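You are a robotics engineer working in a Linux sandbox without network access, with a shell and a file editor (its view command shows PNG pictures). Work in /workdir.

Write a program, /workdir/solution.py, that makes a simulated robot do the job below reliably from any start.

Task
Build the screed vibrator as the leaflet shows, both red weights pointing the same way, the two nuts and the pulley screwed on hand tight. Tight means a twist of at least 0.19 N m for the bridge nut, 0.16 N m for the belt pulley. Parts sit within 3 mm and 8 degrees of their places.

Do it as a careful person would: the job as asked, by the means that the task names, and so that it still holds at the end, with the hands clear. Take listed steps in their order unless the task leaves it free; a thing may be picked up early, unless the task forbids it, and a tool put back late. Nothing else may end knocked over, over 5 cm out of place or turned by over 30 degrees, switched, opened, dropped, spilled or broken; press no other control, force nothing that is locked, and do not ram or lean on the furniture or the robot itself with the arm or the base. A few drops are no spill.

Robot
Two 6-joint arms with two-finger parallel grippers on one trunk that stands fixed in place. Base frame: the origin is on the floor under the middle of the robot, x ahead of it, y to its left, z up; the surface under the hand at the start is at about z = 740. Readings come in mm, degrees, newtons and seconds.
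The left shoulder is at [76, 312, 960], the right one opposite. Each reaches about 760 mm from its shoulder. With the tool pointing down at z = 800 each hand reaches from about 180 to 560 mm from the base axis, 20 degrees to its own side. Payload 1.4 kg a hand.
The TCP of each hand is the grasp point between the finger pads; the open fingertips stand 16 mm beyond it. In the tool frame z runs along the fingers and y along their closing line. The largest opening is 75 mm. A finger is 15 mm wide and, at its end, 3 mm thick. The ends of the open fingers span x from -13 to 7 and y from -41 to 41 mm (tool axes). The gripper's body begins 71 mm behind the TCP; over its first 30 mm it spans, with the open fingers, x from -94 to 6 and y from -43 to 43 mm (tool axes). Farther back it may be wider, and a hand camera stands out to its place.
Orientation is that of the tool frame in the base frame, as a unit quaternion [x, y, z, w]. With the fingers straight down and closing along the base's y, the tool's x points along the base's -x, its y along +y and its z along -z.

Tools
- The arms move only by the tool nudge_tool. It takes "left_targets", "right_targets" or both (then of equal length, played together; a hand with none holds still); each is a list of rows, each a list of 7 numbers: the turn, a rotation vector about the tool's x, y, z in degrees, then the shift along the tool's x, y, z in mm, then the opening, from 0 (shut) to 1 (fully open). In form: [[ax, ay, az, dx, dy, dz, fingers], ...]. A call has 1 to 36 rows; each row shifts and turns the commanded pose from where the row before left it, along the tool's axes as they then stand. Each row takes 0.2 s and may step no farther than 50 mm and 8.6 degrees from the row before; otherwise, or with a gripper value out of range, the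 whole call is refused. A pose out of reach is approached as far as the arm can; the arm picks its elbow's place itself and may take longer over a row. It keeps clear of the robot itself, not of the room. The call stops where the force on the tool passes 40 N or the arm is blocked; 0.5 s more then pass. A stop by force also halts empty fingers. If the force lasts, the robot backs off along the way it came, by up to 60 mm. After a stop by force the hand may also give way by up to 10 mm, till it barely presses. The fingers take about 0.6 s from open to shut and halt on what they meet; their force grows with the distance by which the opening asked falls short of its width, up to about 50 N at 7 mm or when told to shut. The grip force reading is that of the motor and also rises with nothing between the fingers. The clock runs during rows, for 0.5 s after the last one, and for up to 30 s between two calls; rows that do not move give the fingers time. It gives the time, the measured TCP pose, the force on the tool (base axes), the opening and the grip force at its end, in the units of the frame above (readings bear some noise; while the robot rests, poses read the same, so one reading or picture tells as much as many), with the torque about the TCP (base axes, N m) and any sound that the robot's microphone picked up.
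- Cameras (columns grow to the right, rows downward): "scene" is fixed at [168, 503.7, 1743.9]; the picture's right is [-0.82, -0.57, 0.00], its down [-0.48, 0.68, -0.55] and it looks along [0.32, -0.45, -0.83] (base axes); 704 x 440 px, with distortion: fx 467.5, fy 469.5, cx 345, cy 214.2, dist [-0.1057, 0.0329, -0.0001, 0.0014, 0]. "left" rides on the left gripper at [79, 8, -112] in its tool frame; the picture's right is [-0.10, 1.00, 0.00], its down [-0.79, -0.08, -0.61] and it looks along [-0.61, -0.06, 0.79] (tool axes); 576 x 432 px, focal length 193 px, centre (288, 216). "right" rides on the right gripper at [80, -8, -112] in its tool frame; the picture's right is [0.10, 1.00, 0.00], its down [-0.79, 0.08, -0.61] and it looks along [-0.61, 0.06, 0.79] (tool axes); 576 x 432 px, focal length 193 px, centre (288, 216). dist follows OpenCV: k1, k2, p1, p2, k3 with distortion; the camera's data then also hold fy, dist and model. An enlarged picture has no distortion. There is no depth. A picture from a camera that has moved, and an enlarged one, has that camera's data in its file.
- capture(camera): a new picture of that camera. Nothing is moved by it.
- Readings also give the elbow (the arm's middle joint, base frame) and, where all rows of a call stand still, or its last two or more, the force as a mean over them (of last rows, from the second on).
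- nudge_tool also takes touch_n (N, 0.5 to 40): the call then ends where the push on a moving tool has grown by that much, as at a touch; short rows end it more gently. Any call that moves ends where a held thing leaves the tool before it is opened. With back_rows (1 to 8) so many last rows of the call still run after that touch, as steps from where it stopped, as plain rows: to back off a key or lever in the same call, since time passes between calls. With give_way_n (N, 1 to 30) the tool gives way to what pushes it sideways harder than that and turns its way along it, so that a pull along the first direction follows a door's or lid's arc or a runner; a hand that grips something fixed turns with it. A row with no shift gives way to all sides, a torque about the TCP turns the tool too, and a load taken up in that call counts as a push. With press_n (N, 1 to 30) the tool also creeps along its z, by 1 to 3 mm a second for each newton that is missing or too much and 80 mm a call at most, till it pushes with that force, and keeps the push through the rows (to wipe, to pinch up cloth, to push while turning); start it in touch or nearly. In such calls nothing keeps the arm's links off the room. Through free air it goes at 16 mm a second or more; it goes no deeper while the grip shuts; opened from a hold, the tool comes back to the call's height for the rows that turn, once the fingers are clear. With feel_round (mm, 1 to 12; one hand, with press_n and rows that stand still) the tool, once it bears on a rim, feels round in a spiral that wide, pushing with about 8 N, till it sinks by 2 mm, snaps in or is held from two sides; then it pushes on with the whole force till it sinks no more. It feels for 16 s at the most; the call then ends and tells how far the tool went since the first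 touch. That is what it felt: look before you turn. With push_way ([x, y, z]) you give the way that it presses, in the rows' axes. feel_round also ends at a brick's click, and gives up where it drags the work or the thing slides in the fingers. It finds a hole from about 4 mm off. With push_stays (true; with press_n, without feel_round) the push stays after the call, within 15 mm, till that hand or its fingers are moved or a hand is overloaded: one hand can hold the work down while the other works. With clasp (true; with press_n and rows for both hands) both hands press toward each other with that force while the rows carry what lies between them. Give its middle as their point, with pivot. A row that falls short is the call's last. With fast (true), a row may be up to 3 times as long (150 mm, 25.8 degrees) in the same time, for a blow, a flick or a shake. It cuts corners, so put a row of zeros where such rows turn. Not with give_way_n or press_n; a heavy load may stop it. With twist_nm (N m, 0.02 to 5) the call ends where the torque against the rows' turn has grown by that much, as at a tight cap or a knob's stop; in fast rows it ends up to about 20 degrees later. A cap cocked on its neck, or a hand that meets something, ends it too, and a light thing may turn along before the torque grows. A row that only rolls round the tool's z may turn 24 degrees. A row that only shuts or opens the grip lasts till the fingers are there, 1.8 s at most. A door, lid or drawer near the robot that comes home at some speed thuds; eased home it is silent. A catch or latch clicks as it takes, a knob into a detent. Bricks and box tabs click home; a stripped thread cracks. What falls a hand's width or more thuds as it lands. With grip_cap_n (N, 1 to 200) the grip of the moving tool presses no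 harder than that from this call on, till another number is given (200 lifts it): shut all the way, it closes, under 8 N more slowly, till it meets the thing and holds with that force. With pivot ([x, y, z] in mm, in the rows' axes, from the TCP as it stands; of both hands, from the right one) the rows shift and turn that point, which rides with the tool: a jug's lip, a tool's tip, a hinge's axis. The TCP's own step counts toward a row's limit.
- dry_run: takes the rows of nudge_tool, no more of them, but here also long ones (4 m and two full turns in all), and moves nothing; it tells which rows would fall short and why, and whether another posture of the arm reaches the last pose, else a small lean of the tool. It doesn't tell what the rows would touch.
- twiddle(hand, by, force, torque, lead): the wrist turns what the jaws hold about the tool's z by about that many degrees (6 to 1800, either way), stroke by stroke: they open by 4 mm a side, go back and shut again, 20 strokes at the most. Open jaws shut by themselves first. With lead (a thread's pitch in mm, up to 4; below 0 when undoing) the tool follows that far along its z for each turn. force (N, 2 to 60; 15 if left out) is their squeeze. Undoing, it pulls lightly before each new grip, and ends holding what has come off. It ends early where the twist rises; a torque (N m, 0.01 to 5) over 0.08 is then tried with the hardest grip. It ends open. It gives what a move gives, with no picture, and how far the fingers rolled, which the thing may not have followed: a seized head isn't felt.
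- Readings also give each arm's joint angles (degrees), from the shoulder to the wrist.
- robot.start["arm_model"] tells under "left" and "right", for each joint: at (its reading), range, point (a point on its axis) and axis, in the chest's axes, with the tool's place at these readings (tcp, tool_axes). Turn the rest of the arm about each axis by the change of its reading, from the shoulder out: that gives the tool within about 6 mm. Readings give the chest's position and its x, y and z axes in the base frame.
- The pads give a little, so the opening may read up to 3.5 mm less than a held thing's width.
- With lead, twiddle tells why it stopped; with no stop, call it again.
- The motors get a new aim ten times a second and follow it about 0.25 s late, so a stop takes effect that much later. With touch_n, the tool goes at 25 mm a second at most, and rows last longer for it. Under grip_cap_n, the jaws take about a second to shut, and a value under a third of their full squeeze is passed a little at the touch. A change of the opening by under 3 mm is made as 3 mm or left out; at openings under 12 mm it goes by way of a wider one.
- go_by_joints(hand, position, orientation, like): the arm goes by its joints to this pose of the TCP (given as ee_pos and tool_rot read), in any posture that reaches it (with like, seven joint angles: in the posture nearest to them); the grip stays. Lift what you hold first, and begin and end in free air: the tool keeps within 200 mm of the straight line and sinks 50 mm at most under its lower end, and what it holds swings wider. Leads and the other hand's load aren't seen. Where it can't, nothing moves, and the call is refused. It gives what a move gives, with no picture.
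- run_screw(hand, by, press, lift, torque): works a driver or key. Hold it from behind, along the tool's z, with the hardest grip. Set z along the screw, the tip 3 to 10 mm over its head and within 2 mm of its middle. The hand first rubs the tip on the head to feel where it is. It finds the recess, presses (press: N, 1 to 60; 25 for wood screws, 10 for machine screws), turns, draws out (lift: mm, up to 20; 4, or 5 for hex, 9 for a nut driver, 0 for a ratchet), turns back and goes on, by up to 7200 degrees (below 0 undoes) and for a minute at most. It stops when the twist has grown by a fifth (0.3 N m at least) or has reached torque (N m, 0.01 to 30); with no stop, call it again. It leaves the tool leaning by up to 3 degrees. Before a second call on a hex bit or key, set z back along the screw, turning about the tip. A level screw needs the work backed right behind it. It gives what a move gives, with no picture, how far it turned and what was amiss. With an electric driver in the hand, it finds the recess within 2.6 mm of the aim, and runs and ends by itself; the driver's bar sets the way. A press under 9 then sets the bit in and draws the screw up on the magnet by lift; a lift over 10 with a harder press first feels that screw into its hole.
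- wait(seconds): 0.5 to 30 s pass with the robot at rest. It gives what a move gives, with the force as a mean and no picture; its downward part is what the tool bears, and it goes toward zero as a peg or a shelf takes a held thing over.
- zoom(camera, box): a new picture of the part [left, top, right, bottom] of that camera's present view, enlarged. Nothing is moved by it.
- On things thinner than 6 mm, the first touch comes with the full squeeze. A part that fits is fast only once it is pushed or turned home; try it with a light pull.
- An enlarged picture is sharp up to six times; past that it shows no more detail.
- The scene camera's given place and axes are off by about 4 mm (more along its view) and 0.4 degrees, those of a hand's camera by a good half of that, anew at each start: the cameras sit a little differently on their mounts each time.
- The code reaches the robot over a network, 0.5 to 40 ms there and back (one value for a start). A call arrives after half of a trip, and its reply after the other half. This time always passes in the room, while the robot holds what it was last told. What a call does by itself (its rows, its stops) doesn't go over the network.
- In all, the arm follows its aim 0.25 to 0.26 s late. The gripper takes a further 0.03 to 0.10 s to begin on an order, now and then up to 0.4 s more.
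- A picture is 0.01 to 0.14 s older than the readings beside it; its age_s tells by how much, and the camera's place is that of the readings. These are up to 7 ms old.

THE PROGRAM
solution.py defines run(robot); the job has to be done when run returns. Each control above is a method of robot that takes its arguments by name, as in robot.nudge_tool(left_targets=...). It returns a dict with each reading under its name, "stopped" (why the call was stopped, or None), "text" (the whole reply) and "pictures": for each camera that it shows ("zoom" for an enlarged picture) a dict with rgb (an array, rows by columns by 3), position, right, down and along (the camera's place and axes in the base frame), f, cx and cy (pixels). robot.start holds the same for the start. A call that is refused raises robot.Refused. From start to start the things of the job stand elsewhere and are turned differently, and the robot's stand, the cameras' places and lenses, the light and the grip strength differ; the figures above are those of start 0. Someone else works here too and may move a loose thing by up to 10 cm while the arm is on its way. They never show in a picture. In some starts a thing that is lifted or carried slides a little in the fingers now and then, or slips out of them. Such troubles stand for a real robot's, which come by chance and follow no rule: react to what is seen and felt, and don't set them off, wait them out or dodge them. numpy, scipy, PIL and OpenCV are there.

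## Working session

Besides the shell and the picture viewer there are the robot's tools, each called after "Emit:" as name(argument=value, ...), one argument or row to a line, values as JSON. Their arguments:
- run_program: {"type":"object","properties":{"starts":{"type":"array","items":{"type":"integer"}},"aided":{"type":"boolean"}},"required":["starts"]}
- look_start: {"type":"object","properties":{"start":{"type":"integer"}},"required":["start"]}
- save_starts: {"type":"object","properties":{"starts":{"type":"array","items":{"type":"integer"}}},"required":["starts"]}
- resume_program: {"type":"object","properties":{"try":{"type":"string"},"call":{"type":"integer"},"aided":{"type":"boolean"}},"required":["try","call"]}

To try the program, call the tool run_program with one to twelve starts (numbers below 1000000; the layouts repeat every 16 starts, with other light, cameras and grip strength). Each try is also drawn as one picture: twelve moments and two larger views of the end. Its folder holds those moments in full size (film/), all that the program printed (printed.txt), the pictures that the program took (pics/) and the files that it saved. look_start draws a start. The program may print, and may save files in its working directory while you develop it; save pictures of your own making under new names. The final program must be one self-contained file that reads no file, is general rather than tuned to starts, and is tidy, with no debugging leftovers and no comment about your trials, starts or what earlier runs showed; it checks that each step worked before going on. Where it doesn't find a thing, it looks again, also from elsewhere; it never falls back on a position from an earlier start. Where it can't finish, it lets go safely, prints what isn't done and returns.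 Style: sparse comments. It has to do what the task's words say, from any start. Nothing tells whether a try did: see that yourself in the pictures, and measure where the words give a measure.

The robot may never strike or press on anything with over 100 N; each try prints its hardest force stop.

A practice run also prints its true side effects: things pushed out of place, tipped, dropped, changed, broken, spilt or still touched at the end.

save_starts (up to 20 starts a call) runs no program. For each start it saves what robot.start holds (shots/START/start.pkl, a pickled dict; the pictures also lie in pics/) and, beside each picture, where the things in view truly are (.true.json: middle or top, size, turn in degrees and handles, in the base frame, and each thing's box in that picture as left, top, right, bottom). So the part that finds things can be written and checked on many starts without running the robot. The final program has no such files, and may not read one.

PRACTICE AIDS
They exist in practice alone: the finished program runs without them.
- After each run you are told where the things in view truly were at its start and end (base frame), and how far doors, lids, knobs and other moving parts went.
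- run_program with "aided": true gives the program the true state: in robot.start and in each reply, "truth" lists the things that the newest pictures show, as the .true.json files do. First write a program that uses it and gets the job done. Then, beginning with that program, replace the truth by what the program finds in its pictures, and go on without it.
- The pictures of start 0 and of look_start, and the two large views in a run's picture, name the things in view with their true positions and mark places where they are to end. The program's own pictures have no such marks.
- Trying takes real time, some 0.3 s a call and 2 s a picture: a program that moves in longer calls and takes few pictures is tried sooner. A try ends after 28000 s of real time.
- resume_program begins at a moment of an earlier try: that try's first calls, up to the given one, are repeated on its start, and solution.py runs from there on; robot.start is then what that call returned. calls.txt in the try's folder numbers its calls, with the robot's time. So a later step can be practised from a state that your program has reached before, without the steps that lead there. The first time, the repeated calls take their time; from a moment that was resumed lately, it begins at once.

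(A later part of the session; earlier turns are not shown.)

```bash
cd /workdir; cat src/h_skills.py; cat dev/dbg.py dev/full.py
```

```text
# ---------------------------------------------------------------- taking and moving parts

def twin_near(kind, pose, like):
    """Of the poses in which a thing looks the same, the one turned most like another."""
    turn = bearing_of((inv(pose) @ like)[:, 0])
    return pose @ spin(turn - wrap(turn, kind.period) if kind.period else turn)


class Handler:
    """Takes parts, sets them down and drags them."""

    def __init__(self, bench, survey):
        self.bench, self.survey = bench, survey

    def sight(self, hand, part, radius):
        """The pose of a loose part in a fresh picture, or None."""
        kind = part.kind
        view = hand.look(part.middle(), max(kind.radius, kind.height / 2) + radius + 5)
        camera, others = hand.camera(view), self.bench.screens(view, [part])
        turns = (0,) if not kind.period else range(0, kind.period, 6) if radius > 20 else (-8, -4, 0, 4, 8)
        lifts = (-12, -6, 0, 6, 12) if radius > 20 else (-5, 0, 5) if radius > 8 else (0,)
        fit = view.locate(kind, inv(camera) @ part.pose, radius, (0.7, 0.7, 6, 9, 9, 6), turns, lifts,
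                          max(0.6, kind.radius / 60, radius / 45), others)
        log("sight", kind.name, radius, fit.quality, fit.seen, (camera @ fit.pose)[:3, 3] - part.pose[:3, 3])  #DBG
        keep("sight", view, kind.shape, fit.pose, others)  #DBG
        if fit.quality < kind.sure - 0.1 * (radius < 8) or fit.seen < 0.35:
            return None
        return twin_near(kind, upright(camera @ fit.pose), part.pose)

    def approach(self, hand, part, grip, jaws):
        """Hovers over a part and brings its pose, its neighbours' and the hand's up to date."""
        bench = self.bench
        hand.fix, hand.jaws = np.eye(4), jaws
        rise = max(hover_over(part.kind), bench.height_to_clear(part.pose))
        bench.travel(hand, hand.joints_for(shift(z=rise) @ part.pose @ grip))
        oriented = norm(part.middle() - bench.base.middle()) < 170 and bench.orient(hand, 0.5)
        seen = self.sight(hand, part, 13)
        if seen is None:
            seen = self.sight(hand, part, 40)
        if seen is None or any(norm((p.pose - seen)[:3, 3]) < 15 for p in bench.parts if p is not part and p.state == "loose"):
            part.state = "lost"
            raise Trouble(f"the {part.kind.name} is not where it was")
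        error = (part.pose - seen)[:3, 3]
        error = shift(*error) if not oriented and norm(error) < 15 else shift(z=error[2])
        hand.fix, part.pose = error @ hand.fix, error @ seen
        cloud = apply(part.pose @ grip, gripper_cloud(jaws))
        for other in bench.parts:
            if other is not part and other.state == "loose" and Obstacles(other.boxes(), 0).clearance(cloud) < 14:
                if (seen := self.sight(hand, other, 13)) is not None:
                    other.pose = shift(z=(other.pose - seen)[2, 3]) @ seen

    def close_in(self, hand, part, grip, low):
        hand.settle(shift(z=hover_over(part.kind)) @ part.pose @ grip, 2.5, 3)
        hand.settle(shift(z=low) @ part.pose @ grip, 1.5, 3)
        seen = self.sight(hand, part, 6)
        if seen is None:
            raise Trouble(f"the {part.kind.name} is not where it was")
        error = shift(*(part.pose - seen)[:3, 3])
        hand.fix, part.pose = error @ hand.fix, error @ seen
        hand.settle(shift(z=low) @ part.pose @ grip, 1.3)

    def take(self, part, plan):
        hand, kind, bench = plan.hand, part.kind, self.bench
        self.approach(hand, part, plan.grip, min(kind.width + 2 * plan.gap, FULL_OPENING))
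        if Planner(bench, part, 1.5).rate(hand, part.pose @ plan.grip, hand.jaws, (0, 14, hover_over(kind))) is None:
            raise Trouble(f"there is no room to take the {kind.name}")
        self.close_in(hand, part, plan.grip, np.clip(kind.height - kind.tip + 7, 15, 25))
        goal = part.pose @ plan.grip
        hand.settle(shift(z=3) @ goal, 2.5, 2, 6)
        hand.settle(goal, 1.0, 4)
        log("grip error", *hand.error(goal, PAD))  #DBG
        if norm(hand.error(goal, PAD)[0]) > 3.5:
            raise Trouble(f"the fingers did not get around the {kind.name}")
        part.grip, part.in_hand = plan.grip, inv(hand.pose()) @ part.pose
        part.in_hand[1, 3] = inv(plan.grip)[1, 3]
        hand.set_jaws(0)
        hand.held, part.state = part, "held"
        hand.slide(shift(z=max(35, bench.height_to_clear(part.pose))), 8)
        self.inspect(hand)

    def inspect(self, hand):
        """Measures how the held part sits in the fingers; tells how far its origin had shifted."""
        part, kind = hand.held, hand.held.kind
        view = hand.look(apply(hand.pose() @ part.in_hand, (*kind.middle, kind.height / 2)), max(kind.radius, kind.height / 2) + 9)
        if not hand.grips(kind):
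            raise Trouble(f"the {kind.name} is not in the fingers")
        view.blockers.pop()
        shape, into, others = [*kind.shape, *kind.flanks], inv(hand.eye), self.bench.screens(view)
        fit = view.refine(shape, into @ part.in_hand, (3,) * 6, (9, 7, 5, 4, 3, 2, 1.5, 1, 1), others)
        if fit.quality < kind.sure + 0.1:
            poses, cell = [into @ about(PAD, ry(pivot)) @ part.in_hand for pivot in range(-36, 37, 4)], max(0.5, kind.bulk / 65)
            wider = view.find(shape, poses, disc(22 * cell, cell) @ into[:3, [0, 2, 1]].T, cell, (3,) * 6, others, 5)
            fit = max(fit, wider, key=lambda f: f.quality - 0.004 * norm(rotvec(part.grip @ hand.eye @ f.pose)[:2]))
        moved = inv(part.in_hand) @ hand.eye @ fit.pose
        keep("held", view, shape, fit.pose, others)  #DBG
        log("held", kind.name, fit.quality, fit.seen, moved[:3, 3], rotvec(moved), hand.opening)  #DBG
        if fit.quality < 0.45:
            raise Trouble(f"the {kind.name} sits askew in the fingers")
        part.in_hand = hand.eye @ fit.pose
        return norm(moved[:3, 3])

    def let_go(self, hand, state):
        part, bench = hand.held, self.bench
        hand.push(part.in_hand[:3, 3], -0.5 * UP)
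        obstacles, width = bench.obstacles(), part.kind.width
        gap = next((gap for gap in (10, 7) if obstacles.clearance(apply(hand.pose(), gripper_cloud(width + 2 * gap))) > 2.5), RELEASE_GAP)
        part.pose, part.state, hand.held = hand.pose() @ part.in_hand, state, None
        hand.set_jaws(width + 2 * gap)

    def put_down(self, hand, goal):
        part, bench = hand.held, self.bench
        hand.fix, planned = np.eye(4), part.in_hand
        bench.travel(hand, hand.joints_for(shift(z=45) @ goal @ inv(part.in_hand)))
        with suppress(Trouble):
            self.inspect(hand)
        if Planner(bench, part, 2.5).placing(hand, inv(part.in_hand), [goal], (0, 18)) is None:
            part.in_hand = planned
        hand.settle(shift(z=18) @ goal @ inv(part.in_hand), 1.5, 4)
        hand.lower(part.in_hand[:3, 3], -UP, 45, 1.5)
        self.let_go(hand, "loose")
        if part.kind is LYING_SHAFT and lean_of(goal) > 45:
            part.kind, part.pose = SHAFT, part.pose @ LAID_DOWN
        part.pose = bench.grounded(upright(part.pose))
        log("put down", part.kind.name, part.pose[:3, 3], bearing_of(part.pose[:, 0]))  #DBG
        hand.slide(shift(z=hover_over(part.kind) + 10), 8)

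    def drag(self, part, plan):
        hand, move = plan.hand, plan.goal @ inv(part.pose)
        self.approach(hand, part, plan.grip, 0)
        self.close_in(hand, part, plan.grip, 10)
        tip = lowest_tip(hand.pose()[:3, :3])
        hand.lower(tip, -UP, 20, 1)
        hand.pull(tip, move[:3, 3], 3.5)
        hand.push(tip, 0 * UP)
        part.pose = shift(*(apply(hand.pose(), tip) - apply(part.pose @ plan.grip, tip))[:2]) @ part.pose
        hand.slide(shift(z=45), 8)
        if (seen := self.sight(hand, part, 40)) is not None:
            part.pose = self.bench.grounded(seen)

    def choose(self, name, finishes_of):
        """The part to move next, and how."""
        bench = self.bench
        planners = [Planner(bench, part) for part in bench.parts if part.kind.name == name and part.state == "loose"]
        finishes = {p: p.standing() if p.kind is LYING_SHAFT else finishes_of(p) for p in planners}
        if not any(finishes.values()):
            raise Trouble(f"no hand can bring the {name} to its place")
        ways = (lambda p: p.from_pose(p.part.pose, finishes[p]),
                lambda p: (starts := p.starts()) and finishes[p] and p.detour(starts, finishes[p]),
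                lambda p: name != "shaft" and p.dragging())
        for way in ways:
            if options := [(p.part, plan) for p in planners if (plan := way(p))]:
                return max(options, key=lambda option: option[1].score)
        wanted = planners[0].part
        for part in sorted(bench.parts, key=lambda part: norm(part.middle() - wanted.middle())):
            if part.state == "loose" and part is not wanted and part.kind is not BLOCK and norm(part.middle() - wanted.middle()) < 140:
                if plan := Planner(bench, part).clearing(wanted.middle()):
                    return part, plan
        if wanted.kind is LYING_SHAFT and (plan := planners[0].dragging()):
            return wanted, plan
        raise Trouble(f"the {name} cannot be reached")

    def fetch(self, name, finishes_of):
        """Takes a part in a grip with which it can be fitted, moving it or others first if need be."""
        for _ in range(6):
            part, plan = self.choose(name, finishes_of)
            log("plan", part.kind.name, part.middle()[:2], plan.hand.name, plan.action, plan.score, "gap", plan.gap, "tilt", 180 - lean_of(plan.grip), "to", plan.goal[:2, 3], plan.stroke)  #DBG
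            if plan.action == "drag":
                self.drag(part, plan)
                continue
            self.take(part, plan)
            if plan.action == "fit":
                return plan
            self.put_down(plan.hand, plan.goal)
        raise Trouble(f"the {name} could not be brought within reach")

    def free_hands(self):
        """After trouble: sets down what is still held and lifts the hands clear."""
        bench = self.bench
        for hand in bench.hands:
            if hand.parked:
                continue
            bench.failures.append((hand, inverse(hand.side, hand.reading)))
            part = hand.held
            if part and not hand.grips(part.kind):
                part.pose, part.state, hand.held = bench.grounded(upright(hand.pose() @ part.in_hand)), "lost", None
            hand.push(PAD, 0 * UP)
            if not hand.held:
                hand.set_jaws(hand.opening + 2 * RELEASE_GAP)
            tips = apply(hand.pose(), PAD)
            hand.slide(shift(z=max(bench.level + 70 - tips[2], bench.height_to_clear(shift(*tips)) + 15)), 8)
            if hand.held:
                self.set_aside(hand)

    def set_aside(self, hand):
        part = hand.held
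        for part.in_hand in (part.in_hand, inv(part.grip)):
            if plan := Planner(self.bench, part, 1.5).aside([Plan(0, hand, inv(part.in_hand))]):
                return self.put_down(hand, plan.goal)
        raise Trouble(f"there is no place to put the {part.kind.name} down")



# ======== development only ========
import pickle, os, time, glob, json
np.set_printoptions(precision=2,suppress=True,linewidth=170)
def draw(view,shape,T,im=None,scale=1.5,others=(),col=None):
    if im is None: im=cv2.resize(view.rgb,None,fx=scale,fy=scale,interpolation=cv2.INTER_CUBIC)
    P,D,_=view.edges(shape,T,others)
    if len(P):
        X=apply(T,P); uv=view.pixels(X); n=(view.pixels(X+.2*D@T[:3,:3].T)-uv)[:,::-1]*(1,-1); n/=np.linalg.norm(n,axis=1)[:,None]+1e-9
        d,w=view.match(uv,n,1.)
        for p,q in zip((uv+.5)*scale-.5,w): cv2.circle(im,tuple(np.round(p*16).astype(int)),14,col or ((0,255,0) if q>.3 else (255,0,255)),-1,cv2.LINE_AA,4)
    return im
T0=time.time(); CALLS=[]; KEPT=[0]
QUIET=set()
def log(*a):
    if a[0] in QUIET: return
    print(f'[{len(CALLS)}]',*[(round(x,2) if isinstance(x,float) else x) for x in a],flush=True)
def keep(name,view,shape,T,others=()):
    KEPT[0]+=1
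    os.makedirs('k',exist_ok=True)
    cv2.imwrite(f'k/{len(CALLS):04d}_{name}.jpg',draw(view,shape,T,others=others)[...,::-1],[1,88])
class Rec:
    def __init__(s,robot):
        s.r=robot; s.start=robot.start; s.Refused=robot.Refused; s.truth=robot.start.get('truth')
    def __getattr__(s,n):
        f=getattr(s.r,n)
        def g(**k):
            t=time.time(); r=f(**k)
            d={a:b for a,b in r.items() if a!='pictures'}; d['pictures']={a:{c:x for c,x in b.items() if c!='rgb'} for a,b in r.get('pictures',{}).items()}
            d['real']=time.time()-t; CALLS.append((n,k,d))
            if r.get('truth'): s.truth=r['truth']
            return r
        return g
def savelog(): pickle.dump(CALLS,open('log.pkl','wb'))
def extra(r): return [l for l in r['text'].split('\n') if not l.startswith(('left_','right_','chest','clock')) and 'joints allow' not in l]
KINDS={'sealed bearing':BEARING,'vibrator shaft':SHAFT,'eccentric weight':WEIGHT,'brass spacer':SPACER,'bearing bridge':BRIDGE,'bridge nut':NUT,'belt pulley':PULLEY,'shaft block':BLOCK}
def from_truth(t):
    k=KINDS[t['name']]
    return Part(k,frame(rz(t['yaw']+(30 if k is NUT else 0)),(*t['centre'][:2],740))@shift(*np.negative(k.middle)))
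def seed(b,truth):
    b.parts=[from_truth(t) for t in truth if t['name'] in KINDS]
    if not any(p.kind is BLOCK for p in b.parts): b.parts.append(Part(BLOCK,b.base.pose@shift(80,200)))
def dump(b,name):
    st=dict(ground=b.ground,base=b.base.pose,level=b.level,clutter=b.clutter,parts=[('lying' if p.kind is LYING_SHAFT else p.kind.name,p.pose,p.state,p.in_hand) for p in b.parts],
      sightings=[(h.name,*r) for h,*r in b.sightings],
      hands=[{**{k:v for k,v in h.__dict__.items() if k not in('robot','held','reply')},'held':b.parts.index(h.held) if h.held else None} for h in b.hands])
    pickle.dump(st,open(f'{name}.pkl','wb')); print(name,len(CALLS),end='; ',flush=True)
def restore(robot,path):
    st=pickle.load(open(path,'rb')); b=Bench.__new__(Bench); b.robot=robot; K={k.name:k for k in KINDS.values()}; K['lying']=LYING_SHAFT
    b.base=Part(BASE,st['base'],'fixture'); b.level=st['level']; b.clutter=st['clutter']
    b.parts=[Part(K[n],p,s,None if i is None else inv(i),i) for n,p,s,i in st['parts']]; b.hands=[]
    for d in st['hands']:
        h=Hand.__new__(Hand); h.__dict__.update(d); h.robot=robot; h.resting=False; h.held=None if d['held'] is None else b.parts[d['held']]; b.hands.append(h)
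    b.ground=st.get('ground'); b.failures=[]; b.landmarks=[]
    H={h.name:h for h in b.hands}; b.sightings=[(H[n],*r[:2]) for n,*r in st['sightings']]
    return b
def tr(robot,name,near=(520,50)):
    c=[t for t in robot.truth or [] if t['name']==name]
    if not c: return None
    t=min(c,key=lambda t:norm(np.array(t['centre'])[:2]-near)); return [*t['centre'],t.get('tilt'),t['yaw']]

def keep_mask(name,view,colours,bench,tried):
    im=view.rgb.copy(); w=colours.wood; im[~w]=(im[~w]*.7+np.array((0,30,70))).astype(np.uint8)
    im=cv2.resize(im,None,fx=1.5,fy=1.5)
    for shape,T in bench.screens(view): draw(view,shape,T,im)
    for uv in tried: cv2.drawMarker(im,tuple((uv*1.5).astype(int)),(255,0,0))
    os.makedirs('k',exist_ok=True); cv2.imwrite(f'k/{len(CALLS):04d}_{name}.jpg',im[...,::-1],[1,85])
def keep_map(sv,name='map'):
    im=np.zeros((*sv.seen.shape,3),np.uint8); im[sv.seen]=(90,90,90); im[sv.bare]=(70,130,170); b=sv.bench
    P=sv.grid.reshape(-1,3)+(b.level+5)*UP
    for boxes,col in ((b.clutter,(0,0,255)),([x for p in [b.base,*b.parts] for x in p.boxes()],(0,255,0))):
        for bx in boxes: im[(Obstacles([bx],0).gaps(P)[0]<0).reshape(sv.seen.shape)]=col
    os.makedirs('k',exist_ok=True); cv2.imwrite(f'k/{name}.png',cv2.resize(im.transpose(1,0,2)[::-1,::-1],None,fx=2,fy=2,interpolation=0))
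LOGF=[None]
def log(*a):
    if a[0] in QUIET: return
    line=' '.join([f'[{len(CALLS)} {time.time()-T0:.0f}s]',*[str(round(x,2) if isinstance(x,float) else x) for x in a]])
    if LOGF[0]: LOGF[0].write(line+'\n'); LOGF[0].flush()
    else: print(line,flush=True)
def checkpoint(A):
    n=len(A.done); b=A.bench
    if b.robot is None: return
    pickle.dump([b.parts.index(s.part) if s.part else None for s in A.stages],open(f'c{n}.stages','wb'))
    dump(b,f'c{n}'); savelog(); log('DONE',n,A.done[-1].name if n else 'survey')
def resume(robot,path,n):
    b=restore(robot,f'{path}/c{n}.pkl'); A=Assembly(b)
    for s,i in zip(A.stages,pickle.load(open(f'{path}/c{n}.stages','rb'))): s.part=None if i is None else b.parts[i]
    A.done=A.stages[:n]; b.landmarks=[s.part for s in A.done if s.kind is BRIDGE]; return A
def run(robot):
    import traceback
    robot=Rec(robot); QUIET.update(['cal','base','yellow','fingers','   try']); LOGF[0]=open('log.txt','w')
    global print
    def print(*a,_p=print,**k):
        _p(*a,**k); log('PRINT',*a)
    A=Assembly(Bench(robot))
    try:
        A.bench.get_bearings(); A.survey.everything(); checkpoint(A)
        A.build()
    except Trouble as t: print('GAVE UP',t)
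    except Exception: print(traceback.format_exc()[-900:])
    try: A.leave()
    finally: savelog(); print('time',round(time.time()-T0))
```

```bash
cd /workdir; cat src/i_job.py
```

```text
# ---------------------------------------------------------------- the assembly

WEIGHTS_YAW = 270    # heavy side toward the robot, where the hand has room between the posts
HOVER = 25.0


@dataclass(eq=False)
class Stage:
    """One step of the leaflet. Levels are those of the part's underside over the bench."""
    name: str
    kind: Kind
    level: float                # when it is home
    entry: float                # where it meets what it goes on
    rest: float                 # from where on it may be let go
    yaws: tuple = tuple(range(0, 360, 10))
    at: tuple = (0, 0)
    rides: bool = False         # on the shaft
    press: float = 12.0
    pitch: float = 0.0
    part: Part = None

    def rises(self, over=HOVER):
        """The heights over home through which the hand carries the part; bearings are pressed the last way."""
        return steps_to(self.entry + over - self.level, self.rest - 2 - self.level if self.kind is BEARING else 0)


def leaflet():
    shaft_yaws = tuple(WEIGHTS_YAW + sixth + more for sixth in SIXTHS for more in (0, -6, 6))
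    return [Stage("lower bearing", BEARING, SEAT_FLOOR, 24.7, 26, press=30),
            Stage("shaft", SHAFT, SHAFT_LEVEL, 30.8, 27, shaft_yaws, press=20),
            Stage("lower weight", WEIGHT, 37, SHAFT_TOP, 85, rides=True),
            Stage("spacer", SPACER, 55, SHAFT_TOP, 85, rides=True),
            Stage("upper weight", WEIGHT, 68, SHAFT_TOP, 85, rides=True),
            Stage("upper bearing", BEARING, 88.3, SHAFT_TOP, 107.5, rides=True, press=32),
            Stage("bridge", BRIDGE, 90.2, SHAFT_TOP, 103, (90, 270), press=20),
            *(Stage(f"{which} nut", NUT, 104.5, STUD_TOP, 117.9, at=at, pitch=2.0) for which, at in zip(("first", "second"), POSTS)),
            Stage("pulley", PULLEY, 109.5, SHAFT_TOP, 119, pitch=1.75)]


def reddish(rgb):
    r, g, b = cv2.GaussianBlur(rgb, (0, 0), 1).astype(float).transpose(2, 0, 1) + 4
    return (r > 1.8 * g) & (r > 1.8 * b)


class Assembly:
    """Fits the parts one after the other and checks each of them."""

    def __init__(self, bench):
        self.bench, self.survey, self.stages = bench, Survey(bench), leaflet()
        self.handler = Handler(bench, self.survey)
        self.done = []

    def fitted(self, kind):
        return [stage.part for stage in self.stages if stage.kind is kind and stage.part and stage.part.state == "fitted"]

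    def place(self, stage, like=None):
        """The pose of the part at home, turned like the given one."""
        if stage.rides:
            T = self.fitted(SHAFT)[0].pose @ shift(z=stage.level - SHAFT_LEVEL)
        else:
            T = self.bench.base.pose @ shift(*stage.at, stage.level)
        return T if like is None else T @ spin(bearing_of((inv(T) @ like)[:, 0]))

    def goals(self, stage):
        if stage.kind is not WEIGHT:
            return [self.place(stage) @ spin(yaw) for yaw in stage.yaws]
        below = [part for part in self.fitted(WEIGHT) if part is not stage.part]
        return [self.place(stage, below[0].pose)] if below else [self.place(stage) @ spin(yaw) for yaw in SIXTHS]

    def finishes(self, stage, planner):
        if stage.pitch:
            return planner.screwing(self.place(stage)[:3, 3], stage.rises())
        return planner.finishes(self.goals(stage), stage.rises())

    # ---- measuring

    def sight_shaft(self, hand):
        """Measures how the shaft leans in its bearing, and while it is bare how it is turned."""
        bench, shaft = self.bench, self.fitted(SHAFT)[0]
        riders = [stage.part for stage in self.stages if stage.rides and stage.part and stage.part.state == "fitted"]
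        stand = self.place(self.stages[1], shaft.pose)
        top = [stage for stage in self.done if stage.rides and stage.kind is BEARING]
        shape = SHAFT.shape[3:] + [Moved(body, shift(z=stage.level - SHAFT_LEVEL)) for stage in top for body in BEARING.shape]
        view = hand.look(apply(stand, (0, 0, 78)), 36)
        into, others = inv(hand.camera(view)), bench.screens(view, [shaft, *(stage.part for stage in top)])
        poses = [into @ stand @ about((0, 0, 6), rot(lean)) for lean in disc(6, 1.5)]
        moves = disc(1.5, 0.5) @ (into @ stand)[:3, :3].T
        fit = view.find(shape, poses, moves, 0.4, (2, 2, 0.1 if riders else 3, 0.5, 0.5, 0.5), others)
        if riders:
            fit = view.refine(shape, fit.pose, (6, 6, 0.1, 0.05, 0.05, 0.3), (3, 2, 1.5, 1, 1), others, prior=into @ stand)
        else:
            fits = [view.refine(shape, fit.pose @ spin(yaw), (1, 1, 4, 0.3, 0.3, 0.3), (3, 2, 1.5, 1, 1), others) for yaw in range(-24, 31, 6)]
            fit = max(fits, key=lambda f: f.quality)
        E = inv(into @ stand) @ fit.pose  #DBG
        log("shaft", fit.quality, fit.seen, E[:3, 3], rotvec(E), "top", apply(E, (0, 0, 95))[:2], "yaw", bearing_of((inv(into @ bench.base.pose) @ fit.pose)[:, 0]))  #DBG
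        keep("shaft", view, shape, fit.pose, others)  #DBG
        if fit.quality < 0.4 or fit.seen < 0.1:
            return False
        move = inv(into) @ fit.pose @ inv(shaft.pose)
        for part in (shaft, *riders):
            part.pose = move @ part.pose
        return True

    def shaft_off_axis(self):
        """The way from the shaft's end to where it would be if the shaft stood upright."""
        end = SHAFT.height * UP
        return (apply(self.place(self.stages[1]), end) - apply(self.fitted(SHAFT)[0].pose, end)) * (1, 1, 0)

    def gauge(self, hand, stage, span):
        """How far a part is short of home, within a span over it; None if it is not seen there."""
        part, kind = stage.part, stage.kind
        home = self.place(stage, part.pose)
        view = hand.look(apply(home, (*kind.middle, (kind.height + span) / 2)), max(kind.radius, (kind.height + span) / 2) + 8)
        into, others = inv(hand.camera(view)), self.bench.screens(view, [part])
        guess, middle = into @ home @ shift(z=span / 2), (0, 0, kind.height / 2)
        moves = disc(1, 0.5, np.arange(-span / 2 - 2, span / 2 + 2, 0.6)) @ guess[:3, :3].T
        turns = range(-30, 30, 5) if kind.period in (60, 360) else (0,)
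        fit = view.find(kind.shape, [guess @ spin(turn) for turn in turns], moves, 0.5, (1, 1, 4, 0.3, 0.3, 3), others)
        if fit.quality < kind.sure and not kind.period:
            poses = [guess @ about(middle, rot(lean)) for lean in disc(18, 6)]
            fit = max(fit, view.find(kind.shape, poses, moves, 0.5, (4, 4, 4, 1, 1, 3), others), key=lambda f: f.quality)
        E = inv(into @ home) @ fit.pose
        log("gauge", stage.name, fit.quality, fit.seen, E[:3, 3], rotvec(E))  #DBG
        keep("gauge", view, kind.shape, fit.pose, others)  #DBG
        if fit.quality < (0.42 if kind is WEIGHT else 0.5):
            return None
        part.pose = home @ E
        return float(E[2, 3])

    def short_of_home(self, hand, stage):
        for _ in range(2):
            if (short := self.gauge(hand, stage, stage.rest - stage.level)) is not None:
                return short
            hand.slide(shift(z=4), 4)
            self.bench.orient(hand)
        raise Trouble(f"the {stage.name} is not seen at its place")

    def weights_yaw(self, hand):
        """Where the red weights point, from what shows of them under the bridge."""
        bench, weights = self.bench, self.fitted(WEIGHT)
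        view = hand.look(apply(bench.base.pose, (0, 0, 62)), 68)
        base = inv(hand.camera(view)) @ bench.base.pose
        above = [(p.kind.shape, base @ inv(bench.base.pose) @ p.pose) for kind in (BRIDGE, NUT, PULLEY) for p in self.fitted(kind)]
        free = ~view.silhouette([*view.blockers, *above, ([body for body in BASE.shape if body.z1 > 30], base)], 2)
        red, levels = reddish(view.rgb) & free, [stage.level for stage in self.stages if stage.kind is WEIGHT]

        def agreement(yaw):
            mask = view.silhouette([(WEIGHT.shape, base @ shift(z=level) @ spin(yaw)) for level in levels]) & free
            return (mask & red).sum() / max(1, (mask | red).sum())

        yaw = max(range(0, 360, 3), key=agreement)
        log("weights", yaw, agreement(yaw), red.sum())  #DBG
        for part, level in zip(weights, levels):
            part.pose = bench.base.pose @ shift(z=level) @ spin(yaw)
        keep("weights", view, WEIGHT.shape, base @ shift(z=68) @ spin(yaw), above)  #DBG
        return yaw

    # ---- moving finely

    def aim(self, hand, goal, points, within, lead=None, tries=8):
        """Brings points of the tool to rest where the goal has them; gives the joints' lead that did it."""
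        command = hand.joints_for(goal) + (hand.lead() if lead is None else lead)
        points = np.atleast_2d(points)
        for attempt in range(tries):
            if hand.swoop(command, 14):
                raise Trouble("the arm was stopped")
            self.bench.orient(hand)
            misses, turn = hand.error(goal, points)
            miss, worst = misses.mean(0), np.linalg.norm(misses[:, :2], axis=1).max()
            log("aim", miss, turn)  #DBG
            turn *= attempt < 2 or norm(turn) > 0.8 or worst > norm(miss[:2]) + 0.4
            gain = 1.0 if attempt < 2 or worst > 2 else 0.6
            move = shift(*(gain * miss)) @ about(apply(hand.pose(), points.mean(0)), rot(gain * turn))
            command = command + hand.joints_for(move @ hand.pose()) - hand.joints_for(hand.pose())
            if worst < within * (1 + 0.1 * attempt) and -6 < miss[2] < within + 1.3 and norm(turn) < 1.5 * within + 0.4:
                break
        if worst > 3:
            raise Trouble("the hand does not come to rest at its aim")
        return command - hand.joints_for(goal)

    def offset(self, hand, goal):
        """Where the held part is in the axes of its goal."""
        return (inv(goal) @ hand.pose() @ hand.held.in_hand)[:3, 3]

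    def line_up(self, hand, stage, goal):
        """Holds the part just over what it goes on; gives its goal as now measured."""
        part, bench = hand.held, self.bench
        holes = [(-POST_Y, 0, 0), (POST_Y, 0, 0)] if stage.kind is BRIDGE else [(0, 0, 0)]
        bench.orient(hand)
        self.handler.inspect(hand)
        if stage.rides:
            self.sight_shaft(hand)
            goal = min(self.goals(stage), key=lambda T: norm(rotvec(inv(goal) @ T))) if stage.kind is WEIGHT else self.place(stage, goal)
        for _ in range(3):
            if not stage.kind.period:
                part.in_hand = twin_near(part.kind, part.in_hand, inv(hand.pose()) @ goal)
            if Planner(bench, part, 2.5).placing(hand, inv(part.in_hand), [goal], stage.rises(10)) is None:
                raise Trouble(f"the {part.kind.name} cannot be fitted as it sits in the fingers")
            self.aim(hand, goal @ shift(z=stage.entry + 5 - stage.level) @ inv(part.in_hand), apply(part.in_hand, holes), 0.7)
            if self.handler.inspect(hand) < 0.8:
                break
        return goal

    def sink(self, hand, stage, goal):
        """Lowers the held part, working it on where it catches; tells whether it can be let go there."""
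        in_hand, guided = hand.held.in_hand, stage.rest - stage.level
        point, enough = in_hand[:3, 3], guided if stage.pitch or stage.kind is BEARING else 1.5
        twists = {WEIGHT: (4, -8, 13, -18, 24, -30), BRIDGE: (0.6, -1.2, 1.2, -1.2)}.get(stage.kind, (3, -6, 6, -6, 6))
        moving, firm = True, 4
        for i, twist in enumerate((0, *twists)):
            if moving:
                hand.lower(point, -goal[:3, 2], self.offset(hand, goal)[2] + 3, 1.3)
            held = inv(goal) @ hand.pose() @ in_hand
            centred = goal @ shift(z=held[2, 3]) @ spin(bearing_of(held[:, 0])) @ inv(in_hand)
            if not twist or held[2, 3] < enough:
                hand.push(point, -3 * UP)
            elif held[2, 3] < guided + 1:
                firm += 5.5
                hand.stir(hand.pose(), point, -firm * UP, 2, np.clip(twist, -4, 4))
            else:
                hand.stir(centred, point, -4 * UP, min(1.5 + 1.5 * i, 6), twist)
            self.bench.orient(hand)
            offset = self.offset(hand, goal)
            log("sink", stage.name, twist, firm, held[:3, 3], offset, rotvec(inv(goal) @ hand.pose() @ in_hand))  #DBG
            if offset[2] < enough or offset[2] > stage.entry - stage.level - 1.5 > 20:
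                break
            if moving := offset[2] < held[2, 3] - 2:
                hand.push(point, -0.5 * UP)
        if firm > 10:
            hand.push(point, -0.4 * firm * UP)
        return offset[2] < guided and (offset[2] < stage.entry - stage.level - 4 or norm(offset[:2]) < (2.5 if stage.pitch else 1.6))

    def put_on(self, stage):
        """Fetches the part and brings it onto its seat; it is still held then."""
        plan = self.handler.fetch(stage.kind.name, lambda planner: self.finishes(stage, planner))
        hand, goal = plan.hand, plan.goal
        stage.part, hand.fix = hand.held, np.eye(4)
        self.bench.travel(hand, hand.joints_for(goal @ shift(z=stage.rises()[-1]) @ inv(stage.part.in_hand)))
        for _ in range(3):
            goal = self.line_up(hand, stage, goal)
            if self.sink(hand, stage, goal):
                return plan
            hand.push(stage.part.in_hand[:3, 3], 0 * UP)
            hand.slide(shift(z=stage.rises()[-1] - self.offset(hand, goal)[2]), 6)
        raise Trouble(f"the {stage.name} does not go on")

    def back_off(self, hand):
        tips = apply(hand.pose(), PAD)
        hand.slide(shift(z=max(25, self.bench.height_to_clear(shift(*tips)))), 8)

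    def hover(self, hand, T, jaws, rise):
        hand.fix, hand.jaws = np.eye(4), jaws
        self.bench.travel(hand, hand.joints_for(shift(z=rise) @ T))
        self.bench.orient(hand)

    def touch(self, part, force):
        """Sets the fingertips on top of a fitted part, toward its high side; gives the hand and the point between them."""
        top, jaws = apply(part.pose, part.kind.height * UP), 0 if part.kind is SHAFT else PRESS_JAWS
        rise = max(25, self.bench.height_to_clear(shift(*top)))
        plan = Planner(self.bench, part).pressing(top, rise, force, jaws)
        if plan is None:
            raise Trouble(f"there is no room to press on the {part.kind.name}")
        hand, T, tip = plan.hand, plan.grip, lowest_tip(plan.grip[:3, :3]) * (1, 0, 1)
        if part.kind is BEARING and self.fitted(SHAFT):
            across = np.cross(T[:3, 1], UP)
            T = shift(*(np.clip(70 * (self.fitted(SHAFT)[0].pose - part.pose)[:3, 2] @ across, -5, 5) * across)) @ T
        self.hover(hand, T, jaws, rise)
        self.aim(hand, shift(z=7) @ T, tip, 1.0)
        hand.lower(tip, -UP, 30, 1.5)
        return hand, tip

    def press(self, stage, force):
        """Presses a part home with the fingertips, a little against the weights' pull."""
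        hand, tip = self.touch(stage.part, force)
        way = -UP + (0.12 * self.fitted(WEIGHT)[0].pose[:3, 1] if stage.rides else 0)
        for share in (0.2, 0.45, 0.7, 1.0, 0.4, 0):
            hand.push(tip, share * force * way)
            if share == 1:
                hand.stir(hand.pose(), tip, force * way, 3)
            log("press", share * force, apply(inv(self.bench.base.pose) @ hand.pose(), tip), hand.force)  #DBG
        self.back_off(hand)
        return hand

    def right_shaft(self):
        """The weights tip the shaft in its bearing; a fingertip on its end draws it upright."""
        move, light_side = self.shaft_off_axis(), self.fitted(WEIGHT)[0].pose[:3, 1]
        way = (move + light_side) / norm(move + light_side)
        hand, tip = self.touch(self.fitted(SHAFT)[0], 10)
        hand.push(tip, -10 * UP)
        start = apply(hand.pose(), tip)
        for pull in (2, 3, 4, 5, 6, 7, 8, 8):
            hand.push(tip, pull * way - 10 * UP)
            log("right shaft", move, pull, apply(hand.pose(), tip) - start, hand.force)  #DBG
            if (apply(hand.pose(), tip) - start) @ way > norm(move) + 1.5:
                break
        for force in (way - 4 * UP, 0 * UP):
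            hand.push(tip, force)
        self.back_off(hand)
        return hand

    def watch(self, stage):
        """Brings a hand's camera to a part on the base."""
        point = self.place(stage)[:3, 3]
        for hand in sorted(self.bench.hands, key=lambda h: norm(shoulder(h.side) - point)):
            if (joints := self.bench.viewpoint(hand, point, 0, 15, 0, 130)) is not None:
                self.hover(hand, hand.model(joints), FULL_OPENING, 0)
                return hand
        raise Trouble(f"the {stage.name} cannot be looked at")

    # ---- the steps

    def stack(self, stage):
        if stage.part and stage.part.state == "fitted":
            hand = self.watch(stage)
        else:
            hand = self.put_on(stage).hand
            self.handler.let_go(hand, "fitted")
            self.back_off(hand)
        presses = 0
        for attempt in range(7):
            self.bench.orient(hand)
            if stage.rides or stage.kind is BRIDGE:
                self.sight_shaft(hand)
            short = self.short_of_home(hand, stage)
            if short < 2.3 and lean_of(inv(self.place(stage)) @ stage.part.pose) < 4 and (presses or stage.kind is not BEARING):
                return
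            if stage.kind is BRIDGE and short > 6 and attempt % 3 < 2:
                hand = self.right_shaft()
            elif attempt < 6:
                hand, presses = self.press(stage, min(stage.press + 5 * presses, 36)), presses + 1
        raise Trouble(f"the {stage.name} does not go home")

    def fit_bridge(self, stage):
        self.stack(stage)
        for fixed in (self.stages[1], *(s for s in self.stages if s.rides), stage):
            fixed.part.pose = self.place(fixed, fixed.part.pose)
        self.bench.landmarks.append(stage.part)

    def turn_back(self, stage, plan):
        tool = self.place(stage, plan.goal) @ plan.grip
        angle = wrap(bearing_of(tool[:, 1]) - bearing_of(plan.hand.pose()[:, 1]) - 60) + 60
        plan.hand.turn(self.place(stage)[:3, 3], angle, rise=10)

    def regrip(self, stage, plan, lead):
        """Brings the open jaws to the beginning of the stroke; gives how far from home the part is, and the lead."""
        hand, part = plan.hand, stage.part
        self.turn_back(stage, plan)
        if lead is None:
            self.bench.orient(hand)
            self.gauge(hand, stage, stage.rest - stage.level)
        short = (inv(self.place(stage)) @ part.pose)[2, 3]
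        goal = twin_near(stage.kind, self.place(stage, part.pose), plan.goal) @ plan.grip
        lead = self.aim(hand, shift(z=short + 1) @ goal, PAD, 1.6, lead, 5)
        short = self.short_of_home(hand, stage)
        for _ in range(5):
            miss = hand.error(shift(z=max(short, 0)) @ goal, PAD)[0][2]
            if -1.5 < miss < 3:
                break
            log("finish", miss)  #DBG
            hand.slide(shift(z=miss), 3)
        return short, lead

    def stroke(self, stage, hand, angle, down=0.0, aside=0.0, **options):
        """Turns the part clockwise and lets go of it; gives how far the hand went, and whether the twist stopped it."""
        part, home = stage.part, self.place(stage)
        if not hand.held:
            hand.set_jaws(0)
            if not hand.grips(stage.kind):
                raise Trouble(f"the fingers missed the {stage.name}")
        if aside:
            ends = [about(home[:3, 3], rz(turn)) @ hand.pose() for turn in (0, -angle)]
            aside = max((aside, -aside), key=lambda force: min(
                joint_margin(hand.side, hand.leaning(hand.joints_for(T), PAD, force * T[:3, 1] - down * UP)) for T in ends))
            for share in (0.5, 1):
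                hand.push(PAD, share * (aside * hand.pose()[:3, 1] - down * UP))
        start, pose = hand.heading(), hand.pose() @ part.in_hand if hand.held else part.pose
        stopped = hand.turn(home[:3, 3], -angle, -stage.pitch * angle / 360, down=down, aside=aside, **options)
        if stopped:
            hand.turn(home[:3, 3], -3, step=1.5)
        turned = wrap(start - hand.heading() - 60) + 60
        log("stroke", stage.name, angle, turned, bool(stopped), "torque", hand.torque[2] + np.cross((hand.pose() - home)[:3, 3], hand.force)[2] / 1000, hand.force, hand.opening)  #DBG
        if aside:
            hand.push(PAD, 0.4 * (aside * hand.pose()[:3, 1] - down * UP))
        if stopped or aside:
            hand.push(PAD, 0 * UP)
        short = max(0, (inv(home) @ pose)[2, 3] - stage.pitch * turned / 360)
        part.pose, part.state, hand.held = self.place(stage, pose @ spin(-turned)) @ shift(z=short), "fitted", None
        hand.set_jaws(screwing_jaws(stage.kind))
        return turned, bool(stopped)

    def start_thread(self, stage):
        if stage.part and stage.part.state == "fitted":
            plan = best_of(self.finishes(stage, Planner(self.bench, stage.part)))
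            if plan is None:
                raise Trouble(f"there is no room to turn the {stage.name}")
            self.hover(plan.hand, plan.goal @ plan.grip, screwing_jaws(stage.kind), stage.rises()[-1])
        else:
            plan = self.put_on(stage)
            self.stroke(stage, plan.hand, plan.stroke, down=2, twist_nm=0.35)
        return plan

    def screw_nut(self, stage):
        plan, lead = self.start_thread(stage), None
        for _ in range(int(3600 / plan.stroke)):
            short, lead = self.regrip(stage, plan, lead)
            angle = wrap(plan.hand.heading() - (bearing_of((plan.goal @ plan.grip)[:, 1]) - 90)) + plan.stroke
            turned, stopped = self.stroke(stage, plan.hand, angle, down=1, step=8 if short > 2.3 else 4, twist_nm=0.35)
            if stopped and turned < 12 and short < 2.3:
                self.turn_back(stage, plan)
                return self.back_off(plan.hand)
        raise Trouble(f"the {stage.name} does not come tight")

    def screw_pulley(self, stage):
        """The shaft turns freely, so the last strokes brake it by bearing on it."""
        plan, lead = self.start_thread(stage), None
        hand, yaw, turned, braking, tight = plan.hand, None, 0, False, False
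        for _ in range(int(4800 / plan.stroke)):
            short, lead = self.regrip(stage, plan, lead)
            before, yaw = yaw, self.weights_yaw(hand)
            follows = before is not None and abs(wrap(before - yaw - turned)) < (10 if braking else turned / 2)
            tight = tight or braking and follows and short < 2.3
            braking = braking or follows
            to_go = (yaw - WEIGHTS_YAW + 4) % 360 - 4
            if tight and to_go < 5:
                return self.back_off(hand)
            if tight:
                turned, _ = self.stroke(stage, hand, min(to_go, plan.stroke), step=5)
            elif braking:
                turned, _ = self.stroke(stage, hand, 55, down=22, aside=20, step=4)
            else:
                turned, _ = self.stroke(stage, hand, plan.stroke, down=1)
        raise Trouble(f"the {stage.name} does not come tight")

    def recover(self, stage):
        self.handler.free_hands()
        if self.survey.missing():
            self.survey.search(next((hand for hand in self.bench.hands if not hand.parked), None))

    def build(self):
        for stage in self.stages[len(self.done):]:
            step = {BRIDGE: self.fit_bridge, NUT: self.screw_nut, PULLEY: self.screw_pulley}.get(stage.kind, self.stack)
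            for attempt in range(10):
                try:
                    if attempt:
                        self.recover(stage)
                    step(stage)
                    break
                except Trouble as trouble:
                    print(f"{stage.name}: {trouble}")
            else:
                raise Trouble(f"the {stage.name} could not be fitted")
            self.done.append(stage)
            checkpoint(self)  #DBG

    def leave(self):
        with suppress(Trouble):
            if any(hand.held for hand in self.bench.hands):
                self.handler.free_hands()
        for hand in self.bench.hands:
            with suppress(Trouble):
                self.bench.park(hand)


def run(robot):
    assembly = Assembly(Bench(robot))
    try:
        assembly.bench.get_bearings()
        assembly.survey.everything()
        assembly.build()
    except Trouble as trouble:
        print(f"Gave up: {trouble}. Not done:", ", ".join(s.name for s in assembly.stages if s not in assembly.done))
    assembly.leave()
```

```bash
cd /workdir; ls dev runs | head -150; df -h . | tail -1
```

```text
dev:
c.py
cal0.py
calls.py
cam0.py
data.py
dbg.py
e1.py
e2.py
e3.py
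e4.py
ed.py
err1.py
explib.py
fing0.py
fing1.py
fitbase.py
fitparts.py
full.py
kin.py
kin0.py
lib.py
m1.py
m2.py
m3.py
m4.py
m5.py
m6.py
m7.py
m8.py
off.py
stiff.py
t1.py
t10.py
t11.py
t12.py
t13.py
t14.py
t15.py
t16.py
t17.py
t18.py
t2.py
t20.py
t21.py
t22.py
t23.py
t24.py
t25.py
t3.py
t4.py
t5.py
t6.py
t7.py
t8.py
t9.py
trk.py
vis.py
x.py

runs:
001_start0
003_start0
004_start0
005_start0
006_start0
007_start0
007_start10
007_start5
008_start0
008_start10
008_start13
008_start15
008_start5
008_start6
009_start0
010_start0
011_start0
012_start0
013_start0
014_start0
015_start0
016_start0
017_start0
018_start0
019_start0
020_start0
021_start0
022_start0
023_start0
024_start0
025_start0
026_start0
026_start1
026_start2
026_start7
026_start8
027_start0
028_start0
029_start0
030_start0
031_start0
032_start0
033_start0
034_start0
035_start0
036_start0
037_start0
038_start0
039_start0
040_start0
041_start0
042_start0
043_start0
043_start10
043_start5
043_start6
044_start1
044_start10
044_start11
044_start2
044_start3
044_start4
044_start5
044_start7
045_start0
045_start12
045_start13
045_start14
045_start15
045_start4
045_start6
045_start8
045_start9
046_start0
046_start3
046_start8
047_start16
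047_start17
047_start18
047_start20
047_start21
047_start22
047_start23
047_start24
047_start25
047_start27
047_start29
047_start31
048_start17
/dev/vda        252G  7.3G   74G   9% /
```

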